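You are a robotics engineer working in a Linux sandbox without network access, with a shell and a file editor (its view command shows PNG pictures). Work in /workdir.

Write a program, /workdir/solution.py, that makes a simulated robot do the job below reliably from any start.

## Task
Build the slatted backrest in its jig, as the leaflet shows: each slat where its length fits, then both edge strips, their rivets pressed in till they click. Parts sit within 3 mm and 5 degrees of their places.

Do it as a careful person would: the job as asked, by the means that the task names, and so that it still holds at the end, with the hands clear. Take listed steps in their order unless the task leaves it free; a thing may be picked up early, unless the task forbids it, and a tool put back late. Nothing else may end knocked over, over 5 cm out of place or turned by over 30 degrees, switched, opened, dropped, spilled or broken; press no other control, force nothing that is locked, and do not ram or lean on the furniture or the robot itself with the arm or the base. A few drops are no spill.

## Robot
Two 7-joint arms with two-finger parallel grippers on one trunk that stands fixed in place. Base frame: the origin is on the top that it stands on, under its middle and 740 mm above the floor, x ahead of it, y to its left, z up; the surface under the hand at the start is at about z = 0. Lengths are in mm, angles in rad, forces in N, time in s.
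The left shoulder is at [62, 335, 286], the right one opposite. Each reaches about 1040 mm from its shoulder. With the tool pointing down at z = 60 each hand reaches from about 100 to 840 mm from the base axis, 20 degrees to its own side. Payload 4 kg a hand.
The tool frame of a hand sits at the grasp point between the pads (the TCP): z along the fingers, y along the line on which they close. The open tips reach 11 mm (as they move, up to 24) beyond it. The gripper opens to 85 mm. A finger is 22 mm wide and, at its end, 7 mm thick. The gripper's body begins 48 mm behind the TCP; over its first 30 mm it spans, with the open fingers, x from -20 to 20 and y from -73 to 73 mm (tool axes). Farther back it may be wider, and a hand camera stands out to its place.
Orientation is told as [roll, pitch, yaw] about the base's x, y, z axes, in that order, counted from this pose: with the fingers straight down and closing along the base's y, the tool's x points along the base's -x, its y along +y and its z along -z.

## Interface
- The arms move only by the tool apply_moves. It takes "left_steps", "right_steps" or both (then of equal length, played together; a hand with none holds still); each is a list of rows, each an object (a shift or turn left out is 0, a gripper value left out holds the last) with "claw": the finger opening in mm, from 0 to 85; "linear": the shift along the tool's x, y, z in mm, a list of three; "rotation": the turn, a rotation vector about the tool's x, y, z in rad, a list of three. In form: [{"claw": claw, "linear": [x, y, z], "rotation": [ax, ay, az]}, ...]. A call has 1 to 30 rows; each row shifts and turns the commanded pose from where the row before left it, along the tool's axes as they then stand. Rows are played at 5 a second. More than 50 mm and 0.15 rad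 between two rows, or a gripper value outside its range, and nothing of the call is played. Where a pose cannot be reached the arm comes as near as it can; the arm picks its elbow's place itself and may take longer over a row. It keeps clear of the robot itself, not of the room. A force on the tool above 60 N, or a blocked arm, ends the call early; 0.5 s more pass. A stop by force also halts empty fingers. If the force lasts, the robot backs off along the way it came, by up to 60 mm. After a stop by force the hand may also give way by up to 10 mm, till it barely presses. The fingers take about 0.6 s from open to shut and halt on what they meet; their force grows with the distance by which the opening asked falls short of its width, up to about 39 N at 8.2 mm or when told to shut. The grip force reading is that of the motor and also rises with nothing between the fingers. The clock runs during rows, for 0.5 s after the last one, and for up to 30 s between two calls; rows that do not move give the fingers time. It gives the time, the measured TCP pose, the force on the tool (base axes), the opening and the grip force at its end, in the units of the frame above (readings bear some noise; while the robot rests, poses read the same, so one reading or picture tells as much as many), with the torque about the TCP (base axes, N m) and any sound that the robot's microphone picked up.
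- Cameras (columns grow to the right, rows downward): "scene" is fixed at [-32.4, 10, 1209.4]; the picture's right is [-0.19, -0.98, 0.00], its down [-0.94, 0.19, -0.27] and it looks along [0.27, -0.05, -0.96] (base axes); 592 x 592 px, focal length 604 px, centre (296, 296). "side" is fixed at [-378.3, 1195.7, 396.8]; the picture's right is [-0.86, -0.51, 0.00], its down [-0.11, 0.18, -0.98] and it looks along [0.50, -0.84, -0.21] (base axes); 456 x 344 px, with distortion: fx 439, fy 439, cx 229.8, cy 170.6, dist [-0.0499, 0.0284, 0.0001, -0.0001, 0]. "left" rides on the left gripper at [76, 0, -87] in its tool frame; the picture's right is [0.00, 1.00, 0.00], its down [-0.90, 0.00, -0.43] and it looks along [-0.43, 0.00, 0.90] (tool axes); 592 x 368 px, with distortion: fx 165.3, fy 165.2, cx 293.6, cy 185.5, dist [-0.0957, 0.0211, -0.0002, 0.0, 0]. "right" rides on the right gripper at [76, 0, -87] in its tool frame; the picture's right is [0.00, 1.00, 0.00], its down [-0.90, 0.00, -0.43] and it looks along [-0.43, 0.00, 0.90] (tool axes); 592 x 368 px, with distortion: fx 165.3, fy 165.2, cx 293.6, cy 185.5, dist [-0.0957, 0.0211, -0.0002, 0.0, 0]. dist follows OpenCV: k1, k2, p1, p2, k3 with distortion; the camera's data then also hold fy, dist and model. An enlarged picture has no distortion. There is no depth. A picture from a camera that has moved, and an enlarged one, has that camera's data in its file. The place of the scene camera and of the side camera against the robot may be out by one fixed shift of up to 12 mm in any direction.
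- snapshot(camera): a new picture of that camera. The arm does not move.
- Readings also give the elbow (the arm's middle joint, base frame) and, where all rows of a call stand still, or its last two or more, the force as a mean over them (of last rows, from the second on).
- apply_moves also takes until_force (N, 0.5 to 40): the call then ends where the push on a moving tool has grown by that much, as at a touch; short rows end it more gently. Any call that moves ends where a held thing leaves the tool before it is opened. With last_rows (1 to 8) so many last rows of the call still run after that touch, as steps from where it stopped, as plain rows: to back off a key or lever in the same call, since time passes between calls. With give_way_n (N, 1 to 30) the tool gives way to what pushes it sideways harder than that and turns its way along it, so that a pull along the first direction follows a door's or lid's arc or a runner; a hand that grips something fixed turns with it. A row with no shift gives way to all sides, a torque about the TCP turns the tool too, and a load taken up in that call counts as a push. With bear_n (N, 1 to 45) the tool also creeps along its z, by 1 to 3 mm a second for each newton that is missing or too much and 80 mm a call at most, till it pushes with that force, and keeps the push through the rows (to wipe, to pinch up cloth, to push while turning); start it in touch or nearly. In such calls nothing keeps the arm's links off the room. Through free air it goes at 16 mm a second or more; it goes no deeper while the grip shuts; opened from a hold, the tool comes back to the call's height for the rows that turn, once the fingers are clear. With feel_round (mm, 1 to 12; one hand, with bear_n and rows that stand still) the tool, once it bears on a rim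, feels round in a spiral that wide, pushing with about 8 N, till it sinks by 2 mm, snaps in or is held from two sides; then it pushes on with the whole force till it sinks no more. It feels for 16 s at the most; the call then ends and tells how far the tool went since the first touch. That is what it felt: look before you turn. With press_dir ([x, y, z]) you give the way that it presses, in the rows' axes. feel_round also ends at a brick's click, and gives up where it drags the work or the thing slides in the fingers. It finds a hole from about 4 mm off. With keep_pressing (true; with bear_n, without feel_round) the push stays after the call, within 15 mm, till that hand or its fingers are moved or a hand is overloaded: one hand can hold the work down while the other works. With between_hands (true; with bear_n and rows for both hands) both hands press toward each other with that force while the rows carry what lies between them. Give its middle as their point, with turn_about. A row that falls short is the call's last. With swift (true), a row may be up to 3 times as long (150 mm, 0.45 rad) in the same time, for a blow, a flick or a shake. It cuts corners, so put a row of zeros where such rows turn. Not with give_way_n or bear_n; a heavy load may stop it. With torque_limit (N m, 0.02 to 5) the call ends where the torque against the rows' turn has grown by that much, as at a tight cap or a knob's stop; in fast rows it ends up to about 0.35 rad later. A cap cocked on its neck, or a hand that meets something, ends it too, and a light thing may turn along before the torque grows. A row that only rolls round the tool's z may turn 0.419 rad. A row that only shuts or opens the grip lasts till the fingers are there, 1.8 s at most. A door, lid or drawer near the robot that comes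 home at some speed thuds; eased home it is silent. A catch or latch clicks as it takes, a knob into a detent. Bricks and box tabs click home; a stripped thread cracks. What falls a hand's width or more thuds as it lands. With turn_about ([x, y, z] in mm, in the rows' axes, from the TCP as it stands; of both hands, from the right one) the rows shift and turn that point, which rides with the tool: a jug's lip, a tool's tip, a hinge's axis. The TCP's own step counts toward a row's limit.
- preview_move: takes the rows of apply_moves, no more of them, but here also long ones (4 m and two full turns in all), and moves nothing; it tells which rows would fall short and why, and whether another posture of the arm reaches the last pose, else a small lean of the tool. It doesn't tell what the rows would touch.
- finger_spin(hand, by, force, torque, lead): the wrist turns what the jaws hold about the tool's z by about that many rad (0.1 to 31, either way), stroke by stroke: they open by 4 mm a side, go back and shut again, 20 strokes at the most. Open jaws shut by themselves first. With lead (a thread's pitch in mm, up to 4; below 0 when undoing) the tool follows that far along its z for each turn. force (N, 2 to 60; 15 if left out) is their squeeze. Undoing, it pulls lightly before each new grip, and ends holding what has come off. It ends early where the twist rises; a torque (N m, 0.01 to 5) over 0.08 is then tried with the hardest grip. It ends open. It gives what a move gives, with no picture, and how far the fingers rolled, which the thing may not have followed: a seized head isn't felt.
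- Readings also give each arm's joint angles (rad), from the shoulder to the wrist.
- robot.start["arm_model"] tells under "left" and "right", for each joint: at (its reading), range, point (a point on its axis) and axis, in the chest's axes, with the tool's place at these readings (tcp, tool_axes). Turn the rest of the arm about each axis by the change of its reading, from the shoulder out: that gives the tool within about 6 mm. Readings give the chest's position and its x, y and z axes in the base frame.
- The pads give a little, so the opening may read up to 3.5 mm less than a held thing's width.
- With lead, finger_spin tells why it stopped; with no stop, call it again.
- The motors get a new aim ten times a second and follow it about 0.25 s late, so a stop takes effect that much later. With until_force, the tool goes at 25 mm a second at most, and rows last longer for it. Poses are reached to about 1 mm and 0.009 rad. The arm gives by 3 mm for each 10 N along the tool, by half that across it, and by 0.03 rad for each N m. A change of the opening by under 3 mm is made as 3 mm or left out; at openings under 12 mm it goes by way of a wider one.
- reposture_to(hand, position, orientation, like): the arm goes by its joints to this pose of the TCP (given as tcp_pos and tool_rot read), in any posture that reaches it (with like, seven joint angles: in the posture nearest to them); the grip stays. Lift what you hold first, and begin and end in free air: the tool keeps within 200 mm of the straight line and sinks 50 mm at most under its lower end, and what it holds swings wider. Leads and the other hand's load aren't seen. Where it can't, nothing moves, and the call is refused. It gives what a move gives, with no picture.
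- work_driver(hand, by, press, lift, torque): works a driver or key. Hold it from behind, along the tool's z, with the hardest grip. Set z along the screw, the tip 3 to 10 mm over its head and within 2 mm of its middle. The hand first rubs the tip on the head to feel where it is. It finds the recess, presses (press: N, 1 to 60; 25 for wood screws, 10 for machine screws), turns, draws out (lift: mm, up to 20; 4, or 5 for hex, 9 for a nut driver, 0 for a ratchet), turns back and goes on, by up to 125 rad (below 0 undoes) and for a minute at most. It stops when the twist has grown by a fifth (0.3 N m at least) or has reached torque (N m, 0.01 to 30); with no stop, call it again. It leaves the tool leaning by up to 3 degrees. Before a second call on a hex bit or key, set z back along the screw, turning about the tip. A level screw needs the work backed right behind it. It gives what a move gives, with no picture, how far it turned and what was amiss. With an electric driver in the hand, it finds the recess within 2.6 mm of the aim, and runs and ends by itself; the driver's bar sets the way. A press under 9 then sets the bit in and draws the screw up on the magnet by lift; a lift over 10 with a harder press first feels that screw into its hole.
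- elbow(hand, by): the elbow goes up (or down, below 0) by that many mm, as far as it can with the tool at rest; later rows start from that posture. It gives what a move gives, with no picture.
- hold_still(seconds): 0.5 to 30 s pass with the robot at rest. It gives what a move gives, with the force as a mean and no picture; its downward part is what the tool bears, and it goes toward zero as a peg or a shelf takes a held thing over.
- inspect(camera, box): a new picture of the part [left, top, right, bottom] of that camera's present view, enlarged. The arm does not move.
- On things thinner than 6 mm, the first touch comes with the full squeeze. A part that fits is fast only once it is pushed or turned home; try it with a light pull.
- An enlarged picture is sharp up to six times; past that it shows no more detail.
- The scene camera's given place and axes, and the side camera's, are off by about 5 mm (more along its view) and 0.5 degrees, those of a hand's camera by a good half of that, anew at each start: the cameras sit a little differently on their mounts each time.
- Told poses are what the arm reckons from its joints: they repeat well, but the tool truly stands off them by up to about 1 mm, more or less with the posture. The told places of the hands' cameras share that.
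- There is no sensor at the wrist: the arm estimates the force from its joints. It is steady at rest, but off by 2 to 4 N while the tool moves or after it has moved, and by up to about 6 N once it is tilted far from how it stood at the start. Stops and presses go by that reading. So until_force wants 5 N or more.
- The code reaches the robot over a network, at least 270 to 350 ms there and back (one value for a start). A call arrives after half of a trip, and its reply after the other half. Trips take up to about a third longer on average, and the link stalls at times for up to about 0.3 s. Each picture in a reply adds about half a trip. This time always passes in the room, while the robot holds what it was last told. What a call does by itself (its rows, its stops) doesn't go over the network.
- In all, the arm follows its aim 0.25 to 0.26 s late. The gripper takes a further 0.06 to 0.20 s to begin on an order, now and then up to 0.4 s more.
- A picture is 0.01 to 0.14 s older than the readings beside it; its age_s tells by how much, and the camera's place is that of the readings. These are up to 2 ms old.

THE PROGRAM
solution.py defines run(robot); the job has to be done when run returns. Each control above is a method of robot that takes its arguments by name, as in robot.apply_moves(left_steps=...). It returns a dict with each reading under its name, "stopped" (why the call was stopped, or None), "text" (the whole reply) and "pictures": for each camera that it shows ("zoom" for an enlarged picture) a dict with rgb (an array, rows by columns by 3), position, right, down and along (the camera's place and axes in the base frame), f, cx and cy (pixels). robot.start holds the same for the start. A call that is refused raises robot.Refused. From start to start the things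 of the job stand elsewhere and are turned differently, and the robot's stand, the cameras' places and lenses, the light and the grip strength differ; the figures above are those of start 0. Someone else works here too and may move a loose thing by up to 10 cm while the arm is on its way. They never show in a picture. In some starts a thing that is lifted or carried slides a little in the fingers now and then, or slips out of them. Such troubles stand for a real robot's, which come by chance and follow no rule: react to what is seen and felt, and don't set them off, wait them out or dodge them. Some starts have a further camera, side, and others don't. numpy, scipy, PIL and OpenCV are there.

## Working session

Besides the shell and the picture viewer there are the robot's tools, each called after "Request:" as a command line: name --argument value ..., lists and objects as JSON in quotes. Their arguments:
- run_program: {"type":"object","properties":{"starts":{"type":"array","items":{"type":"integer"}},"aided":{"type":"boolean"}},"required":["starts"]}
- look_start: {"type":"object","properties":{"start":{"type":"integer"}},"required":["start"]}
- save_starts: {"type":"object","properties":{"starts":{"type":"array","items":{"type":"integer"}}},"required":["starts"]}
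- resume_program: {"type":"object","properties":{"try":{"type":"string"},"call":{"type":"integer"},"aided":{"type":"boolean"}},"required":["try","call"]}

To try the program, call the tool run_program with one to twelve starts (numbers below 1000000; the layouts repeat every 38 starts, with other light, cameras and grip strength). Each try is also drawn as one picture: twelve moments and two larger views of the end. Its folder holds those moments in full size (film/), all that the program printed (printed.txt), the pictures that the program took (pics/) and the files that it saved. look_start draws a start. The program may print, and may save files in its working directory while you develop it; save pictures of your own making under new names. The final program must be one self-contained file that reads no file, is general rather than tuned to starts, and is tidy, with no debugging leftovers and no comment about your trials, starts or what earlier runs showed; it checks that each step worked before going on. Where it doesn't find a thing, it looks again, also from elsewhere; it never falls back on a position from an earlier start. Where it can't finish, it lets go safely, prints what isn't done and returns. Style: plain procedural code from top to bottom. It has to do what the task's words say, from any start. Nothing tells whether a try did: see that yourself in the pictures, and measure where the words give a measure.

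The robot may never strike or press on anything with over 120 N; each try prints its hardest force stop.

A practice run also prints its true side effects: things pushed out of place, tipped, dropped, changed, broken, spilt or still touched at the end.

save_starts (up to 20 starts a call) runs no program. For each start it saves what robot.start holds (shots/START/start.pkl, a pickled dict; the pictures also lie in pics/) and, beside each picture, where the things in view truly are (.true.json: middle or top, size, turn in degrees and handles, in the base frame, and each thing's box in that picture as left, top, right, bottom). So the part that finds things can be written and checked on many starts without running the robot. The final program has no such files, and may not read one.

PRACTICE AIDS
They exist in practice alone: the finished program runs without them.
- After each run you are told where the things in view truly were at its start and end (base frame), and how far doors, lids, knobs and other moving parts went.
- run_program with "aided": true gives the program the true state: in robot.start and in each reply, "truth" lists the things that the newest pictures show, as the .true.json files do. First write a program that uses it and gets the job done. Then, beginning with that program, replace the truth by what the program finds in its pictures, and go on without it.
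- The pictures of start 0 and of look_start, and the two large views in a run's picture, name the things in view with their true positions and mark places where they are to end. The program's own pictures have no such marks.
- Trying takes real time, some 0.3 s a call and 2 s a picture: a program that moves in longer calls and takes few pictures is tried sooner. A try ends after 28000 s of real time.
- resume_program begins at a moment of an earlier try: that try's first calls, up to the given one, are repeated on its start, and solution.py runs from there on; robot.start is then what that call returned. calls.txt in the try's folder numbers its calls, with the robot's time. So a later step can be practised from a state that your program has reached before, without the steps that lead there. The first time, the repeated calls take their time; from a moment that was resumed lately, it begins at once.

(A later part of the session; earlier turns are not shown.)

```bash
cd /workdir; md5sum solution.py; ls runs/062_start256 runs/062_start253; grep -n -i "stop\|force" runs/062_start256/calls.txt | head; tail -75 runs/062_start256/calls.txt | cut -c1-100 | awk '{printf "%s %s %s | ", $1,$2,$4}'; echo; ls runs/062_start253/pics | wc -l; ls runs/062_start253/pics | tail -4; ls -d runs/*_start{25,63,101,139,177,215} 2>/dev/null
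```

```text
dc29a01ee77511129806d266359f9674  solution.py
runs/062_start253:
calls.txt
film
film.png
pics
printed.txt
solution.py

runs/062_start256:
calls.txt
film
film.png
pics
printed.txt
solution.py
644 1190.2 apply_moves | 645 1191.3 apply_moves | 646 1192.5 apply_moves | 647 1193.6 apply_moves | 648 1194.6 apply_moves | 649 1195.0 inspect | 650 1196.7 apply_moves | 651 1197.7 apply_moves | 652 1198.8 apply_moves | 653 1199.9 apply_moves | 654 1201.0 apply_moves | 655 1203.8 apply_moves | 656 1204.1 inspect | 657 1205.7 apply_moves | 658 1206.7 apply_moves | 659 1207.8 apply_moves | 660 1211.2 apply_moves | 661 1213.2 apply_moves | 662 1215.0 apply_moves | 663 1215.5 inspect | 664 1217.1 apply_moves | 665 1221.4 reposture_to | 666 1225.4 reposture_to | 667 1228.7 reposture_to | 668 1232.1 reposture_to | 669 1233.2 apply_moves | 670 1234.6 hold_still | 671 1238.4 apply_moves | 672 1239.6 apply_moves | 673 1240.9 apply_moves | 674 1242.1 apply_moves | 675 1243.4 apply_moves | 676 1244.7 apply_moves | 677 1246.0 apply_moves | 678 1247.3 apply_moves | 679 1248.5 apply_moves | 680 1249.8 apply_moves | 681 1251.9 apply_moves | 682 1254.4 reposture_to | 683 1255.5 apply_moves | 684 1256.8 hold_still | 685 1260.5 apply_moves | 686 1261.8 apply_moves | 687 1263.0 apply_moves | 688 1264.3 apply_moves | 689 1265.6 apply_moves | 690 1266.9 apply_moves | 691 1268.6 apply_moves | 692 1272.0 reposture_to | 693 1273.0 apply_moves | 694 1274.4 hold_still | 695 1277.8 apply_moves | 696 1279.0 apply_moves | 697 1280.4 apply_moves | 698 1281.7 apply_moves | 699 1283.1 apply_moves | 700 1284.3 apply_moves | 701 1285.6 apply_moves | 702 1287.5 apply_moves | 703 1289.1 apply_moves | 704 1292.6 reposture_to | 705 1295.5 reposture_to | 706 1300.0 reposture_to | 707 1301.0 apply_moves | 708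 1302.3 hold_still | 709 1306.2 apply_moves | 710 1307.5 apply_moves | 711 1308.8 apply_moves | 712 1310.1 apply_moves | 713 1311.4 apply_moves | 714 1312.6 apply_moves | 715 1313.8 apply_moves | 716 1315.7 apply_moves | 717 1317.9 apply_moves | 718 1322.5 reposture_to | 
1178
997_zoom.json
997_zoom.png
999_zoom.json
999_zoom.png
runs/046_start63
```

View /workdir/runs/062_start253/film.png

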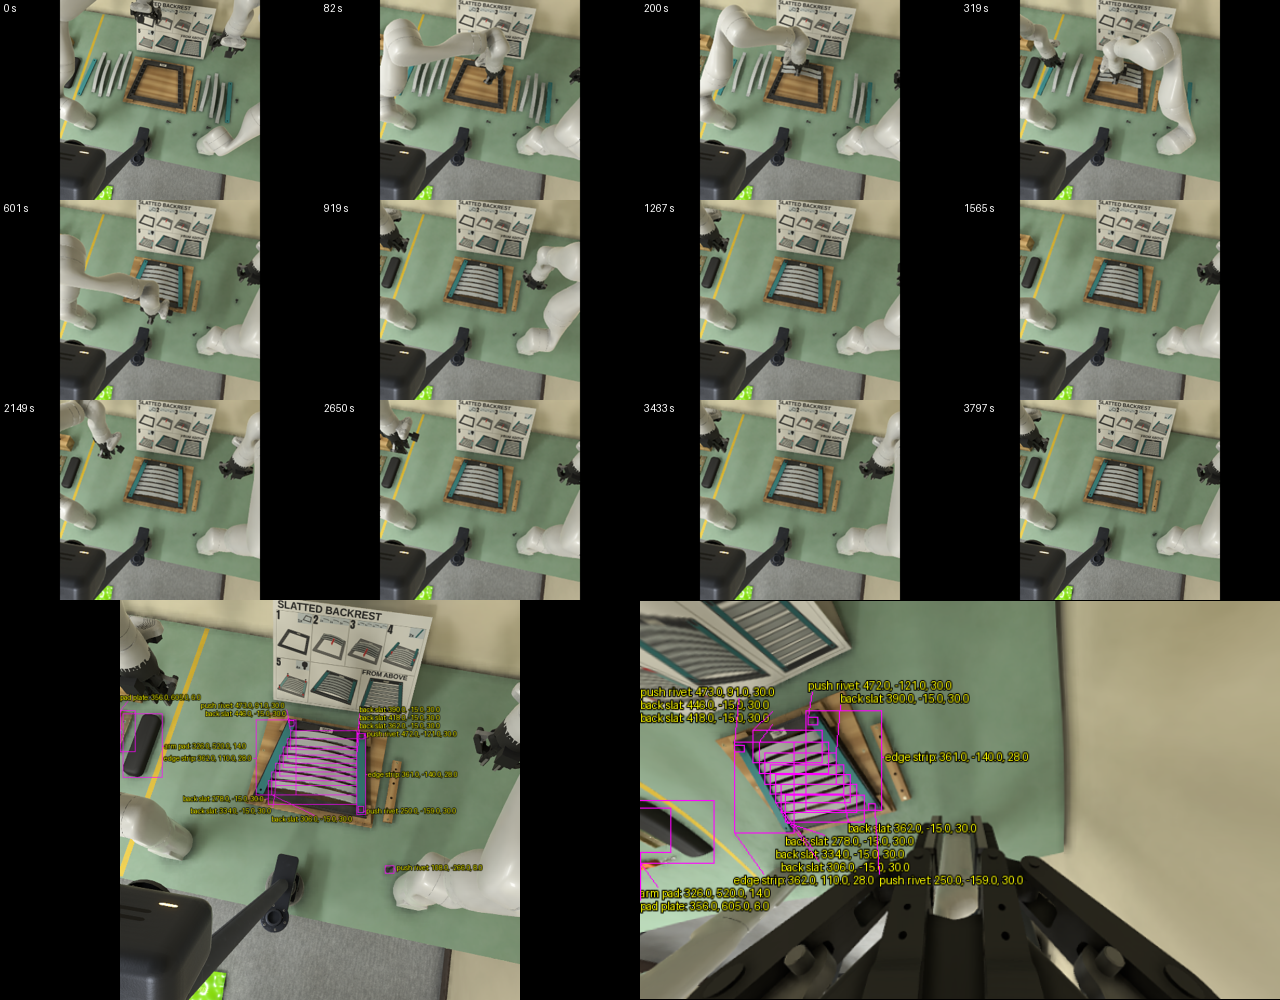

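```bash
cd /workdir; md5sum solution.py /tmp/solution_clean_062.py; ls; wc -l src/*.py; ls runs 2>/dev/null | tail -30
```

```text
dc29a01ee77511129806d266359f9674  solution.py
dc29a01ee77511129806d266359f9674  /tmp/solution_clean_062.py
dev
pics
runs
shots
solution.py
src
start0
view
   268 src/a_base.py
   365 src/b_motion.py
   250 src/c_vision.py
   597 src/d_find.py
   280 src/e_grips.py
   189 src/f_seats.py
   178 src/z_run.py
  2127 total
057_start237
057_start238
057_start239
058_start238
059_start229
060_start231
061_start240
061_start241
061_start242
061_start243
061_start244
061_start245
061_start246
061_start247
061_start248
061_start249
061_start250
061_start251
062_start252
062_start253
062_start254
062_start255
062_start256
062_start257
062_start258
062_start259
062_start260
062_start261
062_start262
062_start263
```

```bash
cd /workdir; cat src/a_*.py src/b_*.py
```

```text
"""Build the slatted backrest: seven slats, two edge strips and four push rivets.

The hand cameras find and measure everything by fitting the outlines of the known parts to the
pictures. Lengths are in mm and angles in rad; a pose is a 4 x 4 matrix in the base frame.
"""
import contextlib
import functools
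import heapq
import itertools
from types import SimpleNamespace

import cv2
import numpy as np
from numpy.linalg import inv, norm
from scipy import ndimage
from scipy.spatial.transform import Rotation

HANDS = ("right", "left")
UP = np.array([0.0, 0.0, 1.0])

# The parts. The frame's x points to its TOP end, and its z counts from the face under the strips.
SLAT_LENGTHS = 229.25 + 9.55 * np.arange(7)
SLAT_WIDTH, SLAT_PAD, SLAT_THICK, SLAT_HEIGHT, SLAT_TAPER = 20.0, 19.0, 7.5, 27.0, 1.4
STRIP_LENGTH, STRIP_WIDTH, STRIP_THICK, STRIP_HOLE = 246.2, 24.0, 8.0, 112.6
HEAD_RADIUS, HEAD_THICK, DOME, SHANK_RADIUS, SHANK = 7.45, 6.0, 2.4, 2.9, 16.0
RIVET_SLANT = 0.3  # Of a rivet that rests on its tip and the edge of its head.
FRAME_END, FRAME_SIDE, FRAME_TAPER, FRAME_HEIGHT, FRAME_RIM = 130.1, 142.15, 0.17, 24.2, 3.35
POCKET_PITCH, POCKET_DEPTH, POCKET_PLAY = 28.0, 7.5, 0.55
HOLES = np.array([[111, -106.1, 0], [-111, -143.9, 0], [111, 106.1, 0], [-111, 143.9, 0]])

# The arms. SIGNS turns joint readings into turns about z, y, z, y, z, y, z from the shoulder out.
SHOULDER = {"right": np.array([60.0, -330.0, 285.7]), "left": np.array([60.0, 330.0, 285.7])}
SIGNS = {"right": np.array([1, 1, -1, 1, -1, 1, -1]), "left": np.array([-1, 1, 1, 1, 1, 1, 1])}
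UPPER_ARM, FOREARM, WRIST, LINK_RADIUS, ARM_GAP = 420.8, 314.4, 309.4, 62, 165
JOINT_LOW = np.array([-2.2, -2.0, -2.9, 0.45, -1.6, 0.15, -2.85])
JOINT_HIGH = np.array([2.2, 2.0, 2.9, 2.49, 1.6, 1.9, 2.85])
CAMERA_AT = np.array([76.0, 0.0, -87.0])
FLIP = np.diag([-1.0, 1.0, -1.0, 1.0])  # The tool's axes at told angles of zero.

# The height map. The work stays LOW. What is not seen to be table counts as TALL, and what lies beyond as a WALL.
MAP_ORIGIN, MAP_SIZE = np.array([-300, -1200]), (1300, 2300)
TABLE, LOW, TALL, WALL = -1.0, 80.0, 280.0, 3000.0
POSTS = [((0, 0), 58), ((60, -330), 50), ((60, 330), 50)]  # The robot's trunk and the feet of its arms.

# All that is known during a run; run() fills it.
job = SimpleNamespace()


class Setback(Exception):
    """A step did not work; the part in question is to be looked for and tried again."""


# ---------------------------------------------------------------------------------------- poses

def pose(at=(0, 0, 0), heading=0.0, pitch=0.0, roll=0.0):
    result = np.eye(4)
    result[:3, :3] = Rotation.from_euler("ZYX", [heading, pitch, roll]).as_matrix()
    result[:3, 3] = at
    return result


def tool_pose(at, heading, lean=0.0):
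    """Fingers down with the camera on the side of heading; a positive lean raises the camera."""
    return pose(at, heading, -lean, np.pi)


def nudge(change):
    """The pose made of a shift and a rotation vector."""
    result = np.eye(4)
    result[:3, :3] = cv2.Rodrigues(np.array(change[3:6], float))[0]
    result[:3, 3] = change[:3]
    return result


def moved(base, shift):
    result = base.copy()
    result[:3, 3] += shift
    return result


def apply(base, points):
    return np.asarray(points, float) @ base[:3, :3].T + base[:3, 3]


def heading_of(vector):
    return np.arctan2(vector[1], vector[0])


def towards(heading):
    return np.array([np.cos(heading), np.sin(heading), 0.0])


def wrap(angle):
    return (angle + np.pi) % (2 * np.pi) - np.pi


def unit(vectors):
    return vectors / np.maximum(norm(vectors, axis=-1, keepdims=True), 1e-9)


# --------------------------------------------------------------------------------------- shapes
# A shape has convex pieces (its volume) and edge samples. A sample holds a point, the edge's
# direction and the normals of the two faces that meet there. It is seen where just one of the
# faces looks at the camera; the lip of a dark hollow is seen wherever its first face does.

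def edge(start, end, first, second, step, lip=False):
    start, end = np.asarray(start, float), np.asarray(end, float)
    count = max(1, round(norm(end - start) / step))
    points = start + (np.arange(count)[:, None] + 0.5) / count * (end - start)
    return np.c_[points, np.tile(np.r_[unit(end - start), first, second, lip], (count, 1))]


def ring(radius, count):
    angles = np.arange(count) * 2 * np.pi / count
    return radius * np.c_[np.cos(angles), np.sin(angles), np.zeros(count)]


def hole_lip(centre, radius, face):
    points = centre + ring(radius, 20)
    return [edge(a, b, face, unit(centre - (a + b) / 2), 9, True)
            for a, b in zip(points, np.roll(points, -1, 0))]


def prism_edges(outline, depth, step):
    """Edges of an outline, listed anticlockwise about depth, that is swept along depth."""
    axis = unit(depth)
    ends = np.roll(outline, -1, 0)
    sides = unit(np.cross(ends - outline, axis))
    edges = []
    for a, b, side, before in zip(outline, ends, sides, np.roll(sides, 1, 0)):
        edges += [edge(a, b, -axis, side, step), edge(a + depth, b + depth, axis, side, step),
                  edge(a, a + depth, side, before, step / 2)]
    return edges


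def box(xs, ys, zs):
    return np.array(list(itertools.product(xs, ys, zs)), float)


def make_shape(colour, pieces, edges, **sizes):
    return SimpleNamespace(colour=colour, pieces=pieces, points=np.vstack(pieces), edges=np.vstack(edges), **sizes)


def bar_skin(length, width, thick, top, count=233):
    """Points spread evenly over the four long faces of a bar, with their normals. top(x) is its upper face."""
    x = ((np.arange(count) + 0.5) / count - 0.5) * length
    corners = np.cumsum([0, width, thick, width, thick])
    round_it = np.arange(count) * 0.618034 % 1 * corners[-1]
    y = np.interp(round_it, corners, np.array([-1, 1, 1, -1, -1]) * width / 2)
    z = np.interp(round_it, corners, [0, 0, -thick, -thick, 0]) + top(x)
    return np.c_[x, y, z, np.array([UP, [0, 1, 0], -UP, [0, -1, 0]])[np.digitize(round_it, corners) - 1]]


def slat_top(length, x):
    """Height of a slat's upper face above its feet."""
    rise = np.maximum(1 - (x / (length / 2 - SLAT_PAD)) ** 2, 0)
    return SLAT_THICK + (SLAT_HEIGHT - SLAT_THICK) * rise


def slat_shape(length):
    """A slat along x, arch up, with its origin between its feet."""
    xs = np.r_[-length / 2, np.linspace(-1, 1, 13) * (length / 2 - SLAT_PAD), length / 2]
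    top = np.c_[xs, np.full(len(xs), -SLAT_WIDTH / 2), slat_top(length, xs)]
    bottom = top - SLAT_THICK * UP
    bottom[[0, -1], 0] += SLAT_TAPER, -SLAT_TAPER
    across = np.array([0, SLAT_WIDTH, 0])
    corners = np.stack([top, bottom, top + across, bottom + across], 1)
    sections = [np.linspace(first, second, 4) for first, second in zip(corners, corners[1:])]
    pieces = [np.vstack(section[k:k + 2]) for section in sections for k in range(3)]
    edges = prism_edges(np.vstack([top, bottom[::-1]]), across, 3)
    skin = bar_skin(length, SLAT_WIDTH, SLAT_THICK, functools.partial(slat_top, length))
    return make_shape("slat", pieces, edges, skin=skin, length=length, width=SLAT_WIDTH, height=SLAT_HEIGHT)


def strip_shape():
    """A strip along x with its origin in the middle of its lower face."""
    corner = ring(5.0, 12)
    outline = np.array([corner[(3 * i + k) % 12] + [sx * (STRIP_LENGTH / 2 - 5), sy * (STRIP_WIDTH / 2 - 5), 0]
                        for i, (sx, sy) in enumerate(((1, 1), (-1, 1), (-1, -1), (1, -1))) for k in range(4)])
    edges = prism_edges(outline, STRIP_THICK * UP, 3)
    for x in (-STRIP_HOLE, STRIP_HOLE):
        edges += hole_lip(np.array([x, 0, STRIP_THICK]), 3.45, UP)
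    xs = np.linspace(-0.5, 0.5, 34) * STRIP_LENGTH
    pieces = [box(pair, (-STRIP_WIDTH / 2, STRIP_WIDTH / 2), (0, STRIP_THICK)) for pair in zip(xs, xs[1:])]
    skin = bar_skin(STRIP_LENGTH, STRIP_WIDTH, STRIP_THICK, lambda x: STRIP_THICK)
    return make_shape("strip", pieces, edges, skin=skin, length=STRIP_LENGTH, width=STRIP_WIDTH, height=STRIP_THICK)


def rivet_shape():
    """A rivet with its origin in the middle of its head and its shank along x."""
    under, tip = HEAD_THICK / 2, HEAD_THICK / 2 + SHANK
    head = [(-under - DOME, 0.01), (-under - 0.8 * DOME, 3.3), (-under - 0.35 * DOME, 6), (-under, HEAD_RADIUS),
            (under, HEAD_RADIUS)]
    shank = [(under, SHANK_RADIUS), (tip - 2, SHANK_RADIUS), (tip, 1.8), (tip, 0.01)]
    circle = np.roll(ring(1.0, 36), 1, 1)
    grid = np.array([radius * circle + [x, 0, 0] for x, radius in head + shank])
    ahead = np.roll(grid, -1, 1)
    faces = unit(np.cross((ahead - grid)[1:] + (ahead - grid)[:-1], grid[1:] - grid[:-1]))
    edges = []
    for i, k in itertools.product(range(len(faces)), range(36)):
        edges.append(edge(grid[i, k], grid[i + 1, k], faces[i, k], faces[i, k - 1], 1.0))
        if i not in (0, len(head)):
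            edges.append(edge(grid[i, k], ahead[i, k], faces[i, k], faces[i - 1, k], 1.0))
    pieces = [grid[:len(head), ::3].reshape(-1, 3), grid[len(head):, ::6].reshape(-1, 3)]
    return make_shape("dark", pieces, edges, length=tip + under + DOME, width=2 * HEAD_RADIUS)


def frame_outline(inset, z):
    end, side = FRAME_END - inset, FRAME_SIDE - inset
    return np.array([[sx * end, sy * (side - FRAME_TAPER * sx * end), z]
                     for sx, sy in ((1, 1), (-1, 1), (-1, -1), (1, -1))])


def frame_shape():
    """The frame's rim, holes and pockets; the pieces also cover the jig and the rivet holder."""
    outer, rim, face, inner = (frame_outline(*a) for a in ((0, FRAME_RIM), (3, FRAME_RIM), (0, 0), (26, 0)))
    pieces, edges, rails = [], [], []
    for i in range(4):
        side = unit(np.cross(outer[i] - outer[i - 1], UP))
        edges.append(edge(outer[i - 1], outer[i], UP, side, 2))
        edges += hole_lip(HOLES[i], 3.33, UP)
        pieces += [np.vstack([a[[i - 1, i]], b[[i - 1, i]]]) for a, b in ((outer, rim), (face, inner))]
        rails.append(np.vstack([outline[[i - 1, i]] * [1, 1, 0] + z * UP for outline in (outer, frame_outline(34, 0))
                                for z in (FRAME_RIM, 9 - FRAME_HEIGHT)]))
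        pieces.append(box(outer[i, 0] + np.sign(outer[i, 0]) * np.array([-43, 13]),
                          outer[i, 1] + np.sign(outer[i, 1]) * np.array([-43, 13 + 6 * (outer[i, 0] > 0)]), [-5]))
    for slot, sy in itertools.product(range(7), (1, -1)):
        x, y = POCKET_PITCH * (3 - slot), sy * (SLAT_LENGTHS[slot] / 2 + POCKET_PLAY)
        half = SLAT_WIDTH / 2 + POCKET_PLAY
        edges.append(edge([x - 8, y, 0], [x + 8, y, 0], UP, [0, -sy, 0], 3, True))
        edges += [edge([x + sx * half, y - 2 * sy, 0], [x + sx * half, y - 13 * sy, 0], UP, [-sx, 0, 0], 3, True)
                  for sx in (1, -1)]
    pieces += [box((-148.5, 148.5), (-184, 184), [9 - FRAME_HEIGHT]),
               box((-125, 65), (-238, -212), [12 - FRAME_HEIGHT])]
    return make_shape("grey", pieces, edges, rails=rails)


def tip_reach(opening):
    """How far the finger tips stand beyond the TCP."""
    return float(np.interp(opening, [0, 20, 40, 60, 85], [24.4, 24.3, 22.6, 19.2, 11.2]))


def gripper_pieces(opening):
    """Pads, fingers, linkages and palm in the tool frame."""
    y, z = opening / 2, tip_reach(opening)
    sections = [(11, [(y, z), (y + 6.5, z), (y + 6.5, z - 38), (y, z - 38)]),
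                (8, [(y + 6, z - 7), (y + 14, z - 8), (y + 14, z - 45), (y + 6, z - 45)]),
                (19.5, [(y, z - 39), (y + 15, z - 36), (24, -88), (6, -88)]),
                (13, [(y + 8, z - 36), (y + 27, z - 42), (y / 4 + 64, z / 2 - 80), (58, -92), (15, -92)])]
    pieces = [np.array([[sx * half, sy * b, c] for sx in (1, -1) for b, c in section])
              for half, section in sections for sy in (1, -1)]
    return pieces + [np.vstack([box((-19, 19), (-15, 15), [-53.5]), box((-30, 30), (-42, 42), [-90])])]


def pad_shape(opening):
    """The camera's side of the two light pads in the tool frame."""
    y, z = opening / 2, tip_reach(opening) - 3.3
    edges = []
    for sy in (1, -1):
        outside = sy * (y + 6.5)
        edges += [edge([11, outside, z - 2], [11, outside, z - 32], [1, 0, 0], [0, sy, 0], 1, True),
                  edge([11, sy * (y + 2), z - 33.95], [11, sy * (y + 6), z - 33.95], [1, 0, 0], -UP, 0.3, True),
                  edge([11, sy * (y + 2), z], [11, sy * (y + 6), z], [1, 0, 0], UP, 0.3)]
    return make_shape("dark", gripper_pieces(opening), edges)


SLATS = [slat_shape(length) for length in SLAT_LENGTHS]
STRIP, RIVET, FRAME = strip_shape(), rivet_shape(), frame_shape()
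# ------------------------------------------------------------------------------ the arms' geometry

def posture(hand, tool):
    """Joint turns that reach a tool pose with the elbow straight up and the wrist bent downward, or None."""
    wrist = tool[:3, 3] - WRIST * tool[:3, 2] - SHOULDER[hand]
    cosine = (wrist @ wrist - UPPER_ARM ** 2 - FOREARM ** 2) / (2 * UPPER_ARM * FOREARM)
    if abs(cosine) >= 1:
        return None
    bend, azimuth = np.arccos(cosine), heading_of(wrist)
    lift = np.arctan2(norm(wrist[:2]), wrist[2]) - np.arctan2(FOREARM * np.sin(bend), UPPER_ARM + FOREARM * cosine)
    turn = pose(heading=azimuth, pitch=lift + bend)[:3, :3].T @ tool[:3, :3] * [-1, -1, 1]
    twist, flex = heading_of(turn[:, 2]), np.arccos(np.clip(turn[2, 2], -1, 1))
    spin = np.arctan2(turn[2, 1], -turn[2, 0])
    joints = np.array([azimuth, lift, 0, bend, twist, flex, spin])
    return joints if (JOINT_LOW < joints).all() and (joints < JOINT_HIGH).all() else None


def strain(joints):
    """How awkward a posture is: a straight or fully bent wrist, a folded or stretched elbow."""
    return (4 * max(0, 0.35 - joints[5]) + 3 * max(0, joints[5] - 1.6) + 3 * max(0, joints[3] - 2.35)
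            + 3 * max(0, 0.9 - joints[3]) + 2 * max(0, abs(joints[6]) - 2.5))


def arm_places(hand, joints):
    """For rows of joint turns: points along the arm's links, the TCPs and the tool's axes."""
    upper = Rotation.from_euler("ZY", joints[:, :2])
    fore = upper * Rotation.from_euler("ZY", joints[:, 2:4])
    last = fore * Rotation.from_euler("ZYZ", joints[:, 4:])
    elbow = SHOULDER[hand] + upper.apply(UPPER_ARM * UP)
    wrist = elbow + fore.apply(FOREARM * UP)
    tcp = wrist + last.apply(WRIST * UP)
    links = np.concatenate([np.linspace(a, b, 6, axis=1) for a, b in (
        (SHOULDER[hand], elbow), (elbow, wrist), (wrist, wrist + 0.45 * (tcp - wrist)))], 1)
    return links, tcp, last.as_matrix() * [-1, -1, 1]


def point_cloud(pieces, step):
    return np.vstack([np.linspace(a, b, int(norm(b - a) / step) + 2)
                      for piece in pieces for a, b in itertools.combinations(piece, 2)])


@functools.lru_cache(maxsize=None)
def hand_cloud(opening, step):
    """Points on the hand in the tool frame; step is their spacing on the fingers."""
    gripper = gripper_pieces(opening)
    body = [box((63, 98), (-18, 18), (-115, -80)), box((-55, -29), (-20, 20), (-122, -84)),
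            box((0, 82), (-46, 46), (-168, -138))]
    rings = [ring(radius, 24) + z * UP for radius, z in ((39, -90), (39, -115), (47, -140), (47, -180))]
    return np.vstack([point_cloud(gripper[:4], step), point_cloud(gripper[4:] + body, 4 * step), *rings])


# ---------------------------------------------------------------------------------- the height map

def cells(points):
    places = np.round(points[..., :2] - MAP_ORIGIN).astype(int)
    return np.clip(places[..., 1], 0, MAP_SIZE[1] - 1), np.clip(places[..., 0], 0, MAP_SIZE[0] - 1)


def part_heights(margin, skip=None):
    """The height of the jig and the parts on each square millimetre, all widened by margin."""
    bodies = [(thing.shape, thing.pose) for thing in job.loose + job.placed if thing is not skip]
    if job.frame is not None:
        bodies.append((FRAME, job.frame))
    heights = np.full(MAP_SIZE[::-1], TABLE, np.float32)
    for piece in sorted((apply(where, piece) for shape, where in bodies for piece in shape.pieces),
                        key=lambda piece: piece[:, 2].max()):
        fill(heights, piece[:, :2] - MAP_ORIGIN, float(piece[:, 2].max()))
    return cv2.dilate(heights, disc(margin))


def height_map(margin, skip=None):
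    return np.maximum(part_heights(margin, skip), job.room)


def headroom(points, heights):
    """How far the lowest of the points stays above the map."""
    return (points[..., 2] - heights[cells(points)]).min()


def link_room(hand, links):
    """For each posture, by how much the arm's links keep off tall things and off the other arm's shoulder."""
    links = links[:, 3:]
    above = links[..., 2] - LINK_RADIUS - job.room_for_links[cells(links)]
    aside = norm((links - SHOULDER[other_hand(hand)])[..., :2], axis=2) - ARM_GAP
    return np.minimum(above, aside).min(1)


def links_clear(hand, links):
    """Whether the links keep off tall things and off the other arm, or at least get no nearer than at first."""
    other = other_hand(hand)
    theirs, tcp, _ = arm_places(other, job.arm[other].joints[None])
    gaps = norm(links[:, :, None] - np.vstack([theirs[0], tcp]), axis=3).min((1, 2)) - ARM_GAP
    return all(room.min() > min(0, room[0] - 3) for room in (gaps, link_room(hand, links)))


def other_hand(hand):
    return HANDS[1 - HANDS.index(hand)]


def moving_cloud(opening, load=None):
    cloud = hand_cloud(round(opening), 8)
    return cloud if load is None else np.vstack([cloud, apply(load.pose, load.shape.points)])


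def travel_map():
    """Heights to stay above in free moves; low things that went unseen are cleared as well."""
    return np.maximum(height_map(8), 30) + 6


def hover_over(hand, tool, cloud, heights):
    """The lowest pose straight above a tool pose from which the arm can travel, or None."""
    rise = max(0.0, 3 - headroom(apply(tool, cloud), heights))
    hover = moved(tool, rise * UP)
    postures = [posture(hand, tool), posture(hand, hover)]
    if rise > 110 or any(joints is None for joints in postures):
        return None
    return hover if link_room(hand, arm_places(hand, np.array(postures))[0]).min() > 25 else None


# ------------------------------------------------------------------------------------------ motion

def note(reply):
    """Keep a reply's readings."""
    for hand in HANDS:
        if hand + "_tcp_pos" in reply:
            arm = job.arm[hand]
            arm.tool = pose(reply[hand + "_tcp_pos"], *reply[hand + "_tool_rot"][::-1]) @ FLIP
            arm.joints = SIGNS[hand] * reply[hand + "_joint angles"]
            arm.opening, arm.squeeze = reply[hand + "_gripper_width"], reply[hand + "_grasp_force"]
            arm.force = np.array(reply[hand + "_contact_force"])
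    job.clicks += any(line.startswith("heard") and ("snap" in line or "click" in line)
                      for line in reply["text"].splitlines())
    return reply


def check_load(hand, reply):
    """Raise a setback if the part in the hand has slipped out or turned over."""
    arm, load = job.arm[hand], job.arm[hand].load
    if load is None:
        return
    if "left the tool" in (reply["stopped"] or "") or (arm.opening < 2.5 and load.shape is not RIVET):
        job.missed_at, job.attempt, arm.load = (arm.tool @ load.pose)[:3, 3], None, None
        raise Setback("the part slipped out of the fingers")
    if arm.opening < min(0.6 * load.width, load.width - 3):
        load.width = arm.opening
        if load.shape is RIVET:  # It may be gone, or it may have slid up behind the pads.
            job.missed_at = (arm.tool @ load.pose)[:3, 3]
            load.pose = inv(tool_pose(tip_reach(0) * UP, 0)) @ pose(HEAD_RADIUS * UP, 0, RIVET_SLANT)
        raise Setback("the part turned in the fingers")


def check_move(hand, reply):
    """Raise a setback if a move has lost the part or was stopped, other than by a touch that was asked for."""
    arm, halted = job.arm[hand], reply["stopped"] and "as was asked" not in reply["stopped"]
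    if halted or norm(arm.aim[:3, 3] - arm.tool[:3, 3]) > 25:
        arm.aim = arm.tool
    check_load(hand, reply)
    if halted:
        job.jolts += 1
        raise Setback("the arm was stopped on its way")


def slide(hand, target, step=15.0, rest=0, **options):
    """Move the tool straight to a pose. Gives the last reply; its "stopped" tells of a touch."""
    arm = job.arm[hand]
    start = arm.aim
    change = inv(start) @ target
    turn = Rotation.from_matrix(change[:3, :3]).as_rotvec()
    count = int(max(1, np.ceil(norm(change[:3, 3]) / step), np.ceil(norm(turn) / 0.1)))
    rows = [{"linear": (change[:3, 3] @ nudge(np.r_[0, 0, 0, turn * i / count])[:3, :3] / count).tolist(),
             "rotation": (turn / count).tolist()} for i in range(count)] + [{}] * rest
    arm.aim = target
    for first in range(0, len(rows), 30):
        reply = note(job.robot.apply_moves(**{hand + "_steps": rows[first:first + 30]}, **options))
        if reply["stopped"]:
            line = target[:3, 3] - start[:3, 3]
            share = np.clip((arm.tool[:3, 3] - start[:3, 3]) @ line / max(line @ line, 1e-6), 0, 1)
            arm.aim = start @ nudge(share * np.r_[change[:3, 3], turn])
            break
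    check_move(hand, reply)
    return reply


def rise(hand, height, step=15.0):
    return slide(hand, moved(job.arm[hand].aim, height * UP), step)


def steer(hand, tool):
    """Move the tool a short way to a pose, and take up as much as can be of the arm's dead band."""
    arm = job.arm[hand]
    if norm(tool[:3, :3] - arm.tool[:3, :3]) > 0.07:
        if posture(hand, tool) is None or headroom(apply(tool, moving_cloud(arm.opening)), height_map(1)) < 1:
            raise Setback("there is no room to turn the hand")
    slide(hand, tool, 8)
    for tolerance in (0.3, 0.35, 0.4, 0.5, 0.6):
        shift = apply(tool, 35 * UP) - apply(arm.tool, 35 * UP)
        turn = Rotation.from_matrix(arm.tool[:3, :3].T @ tool[:3, :3]).as_rotvec()
        turn[abs(turn) < 0.005] = 0
        if norm(shift[:2]) < tolerance and not turn.any():
            break
        slide(hand, moved(arm.aim, 0.6 * shift) @ nudge(np.r_[0, 0, 0, 0.5 * turn]))


def lower(hand, depth):
    """Go down by some way, but stop at whatever is met; tells whether there was something."""
    return bool(slide(hand, moved(job.arm[hand].aim, -depth * UP), 5, until_force=10)["stopped"])


def touch(hand, depth):
    """Go down slowly, by some way at the most; tells whether something was touched."""
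    return bool(slide(hand, moved(job.arm[hand].aim, -depth * UP), 1.2, until_force=6)["stopped"])


def move_fingers(hand, opening, rest=0):
    note(job.robot.apply_moves(**{hand + "_steps": [{"claw": float(opening)}] + [{}] * rest}))


def set_fingers(hand, opening):
    """Open or shut the empty fingers in free air."""
    lift_clear(hand)
    if abs(job.arm[hand].opening - opening) > 1:
        move_fingers(hand, opening)


def swing_is_clear(hand, first, second, cloud, heights, leeway):
    """Whether the even turn of all joints from one posture to another touches nothing.

    A hand that starts just inside the margin round a tall thing may graze it with leeway more of its points.
    """
    joints = np.linspace(first, second, int(abs(second - first).sum() / 0.04) + 3)
    links, tcp, axes = arm_places(hand, joints)
    line = np.linspace(tcp[0], tcp[-1], len(tcp))
    if norm(tcp - line, axis=1).max() > 170 or tcp[:, 2].min() < line[:, 2].min() - 35:
        return False
    points = cloud @ axes.transpose(0, 2, 1) + tcp[:, None]
    under = heights[cells(points)]
    spare = (points[..., 2] - np.minimum(under, LOW)).min(1)
    grazing = ((under > LOW) & (points[..., 2] < under)).sum(1)
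    return (spare.min() >= min(0, spare[0] - 1) and grazing.max() <= grazing[0] + leeway * (grazing[0] > 0)
            and links_clear(hand, links))


def waypoints(hand, start, goal):
    """Tool poses by way of which the arm may get from one pose to another."""
    ends = [job.arm[hand].joints, posture(hand, goal)]
    poses = [moved(end, height * UP) for end in (start, goal) for height in (10, 25, 45, 80, 150, 260)]
    azimuths = [ends[0][0], ends[1][0], (ends[0][0] + ends[1][0]) / 2, 0.0]
    spins = [ends[0][6], ends[1][6], -np.pi / 2, 0.0, np.pi / 2]
    for azimuth, spin, radius, z in itertools.product(azimuths, spins, (265, 340, 420), (90, 130, 220, 340)):
        at = SHOULDER[hand] * [1, 1, 0] + radius * towards(azimuth) + z * UP
        poses.append(tool_pose(at, azimuth - spin))
    return poses


def plan(hand, goal, barred, leeway):
    """The tool poses of a free route to a goal, found by a best-first search, or None.

    barred lists pairs of postures between which the robot has refused to move; moves like those are avoided.
    """
    arm = job.arm[hand]
    cloud, heights = moving_cloud(arm.opening, arm.load), travel_map()
    stops = [(arm.tool, arm.joints), (goal, posture(hand, goal))]
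    for tool in waypoints(hand, arm.tool, goal):
        joints = posture(hand, tool)
        if joints is not None and headroom(apply(tool, cloud), heights) > 0:
            stops.append((tool, joints))
    joints = np.array([stop[1] for stop in stops])
    costs = abs(joints[:, None] - joints).max(2) + 0.2 * abs(joints[:, None] - joints).sum(2) + 0.3
    if arm.load is not None:
        costs += np.array([max(0, stop[0][2, 3] - goal[2, 3]) / 80 for stop in stops])  # Parts are carried low.
    queue, reached = [(0.0, 0.0, [0])], set()
    for _ in range(6000):
        if not queue:
            break
        _, cost, route = heapq.heappop(queue)
        here = route[-1]
        if here in reached:
            continue
        move = joints[route[-2:]]
        if here and (any(abs(move - refused).max() < 0.1 * np.ptp(refused, axis=0).max() for refused in barred)
                     or not swing_is_clear(hand, *move, cloud, heights, leeway)):
            continue
        if here == 1:
            return [stops[i] for i in route[1:]]
        reached.add(here)
        for step in set(range(len(stops))) - reached:
            total = cost + costs[here, step]
            heapq.heappush(queue, (total + (step != 1) * costs[step, 1], total, route + [step]))
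    return None


def lift_clear(hand):
    """Raise the hand and its load above all that lies below them, or, right beside a tall thing, above the low ones."""
    arm = job.arm[hand]
    points, heights = apply(arm.aim, moving_cloud(arm.opening, arm.load)), travel_map()
    need = 3 - headroom(points, heights)
    if need > 120:
        need = 3 - headroom(points, np.minimum(heights, LOW))
    if need > 2:
        rise(hand, need)


def travel(hand, goal):
    """Take the hand to a pose in free air by a route that touches nothing."""
    arm = job.arm[hand]
    lift_clear(hand)
    make_room(other_hand(hand), hand, goal)
    barred = []
    while len(barred) < 6:
        route = plan(hand, goal, barred, 25) or plan(hand, goal, barred, 250)
        if route is None:
            break
        for tool, joints in route:
            try:
                reply = note(job.robot.reposture_to(
                    hand=hand, position=tool[:3, 3].tolist(), like=(SIGNS[hand] * joints).tolist(),
                    orientation=Rotation.from_matrix((tool @ FLIP)[:3, :3]).as_euler("xyz").tolist()))
            except job.robot.Refused:
                barred.append(np.array([arm.joints, joints]))
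                break
            arm.aim = tool
            check_move(hand, reply)
        else:
            return
    raise Setback("no free route")


def approach(hand, tool):
    """Take the hand, with whatever it holds, to right above a pose."""
    arm = job.arm[hand]
    hover = hover_over(hand, tool, moving_cloud(arm.opening, arm.load), travel_map())
    if hover is None:
        raise Setback("there is no room for the hand")
    travel(hand, hover)


def parking_places(hand):
    """Free poses high up near an arm's foot, from straight ahead of it round to its own side."""
    cloud, heights = moving_cloud(job.arm[hand].opening), travel_map()
    tools = [tool_pose(SHOULDER[hand] * [1, 1, 0] + 265 * towards(azimuth) + 340 * UP, azimuth)
             for azimuth in np.radians(np.arange(0, 91, 15)) * np.sign(SHOULDER[hand][1])]
    return [tool for tool in tools if hover_over(hand, tool, cloud, heights) is not None]


def make_room(hand, worker, goal):
    """Swing an idle arm outward if it stands near the way of the other one."""
    way = np.linspace(job.arm[worker].joints, posture(worker, goal), 5)
    links, tcp, _ = arm_places(worker, way)
    busy = np.vstack([links.reshape(-1, 3), tcp])

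    def distance(joints):
        links, tcp, _ = arm_places(hand, joints[None])
        return norm(np.vstack([links[0], tcp])[:, None] - busy, axis=2).min()

    if job.parking or distance(job.arm[hand].joints) > 330:
        return
    options = [(min(distance(posture(hand, tool)), 450) - 10 * abs(heading_of(tool[:3, 0])), tool)
               for tool in parking_places(hand)]
    gap, tool = max(options, key=lambda option: option[0], default=(0, None))
    if gap > distance(job.arm[hand].joints) + 20:
        job.parking = True
        try:
            travel(hand, tool)
        finally:
            job.parking = False
```

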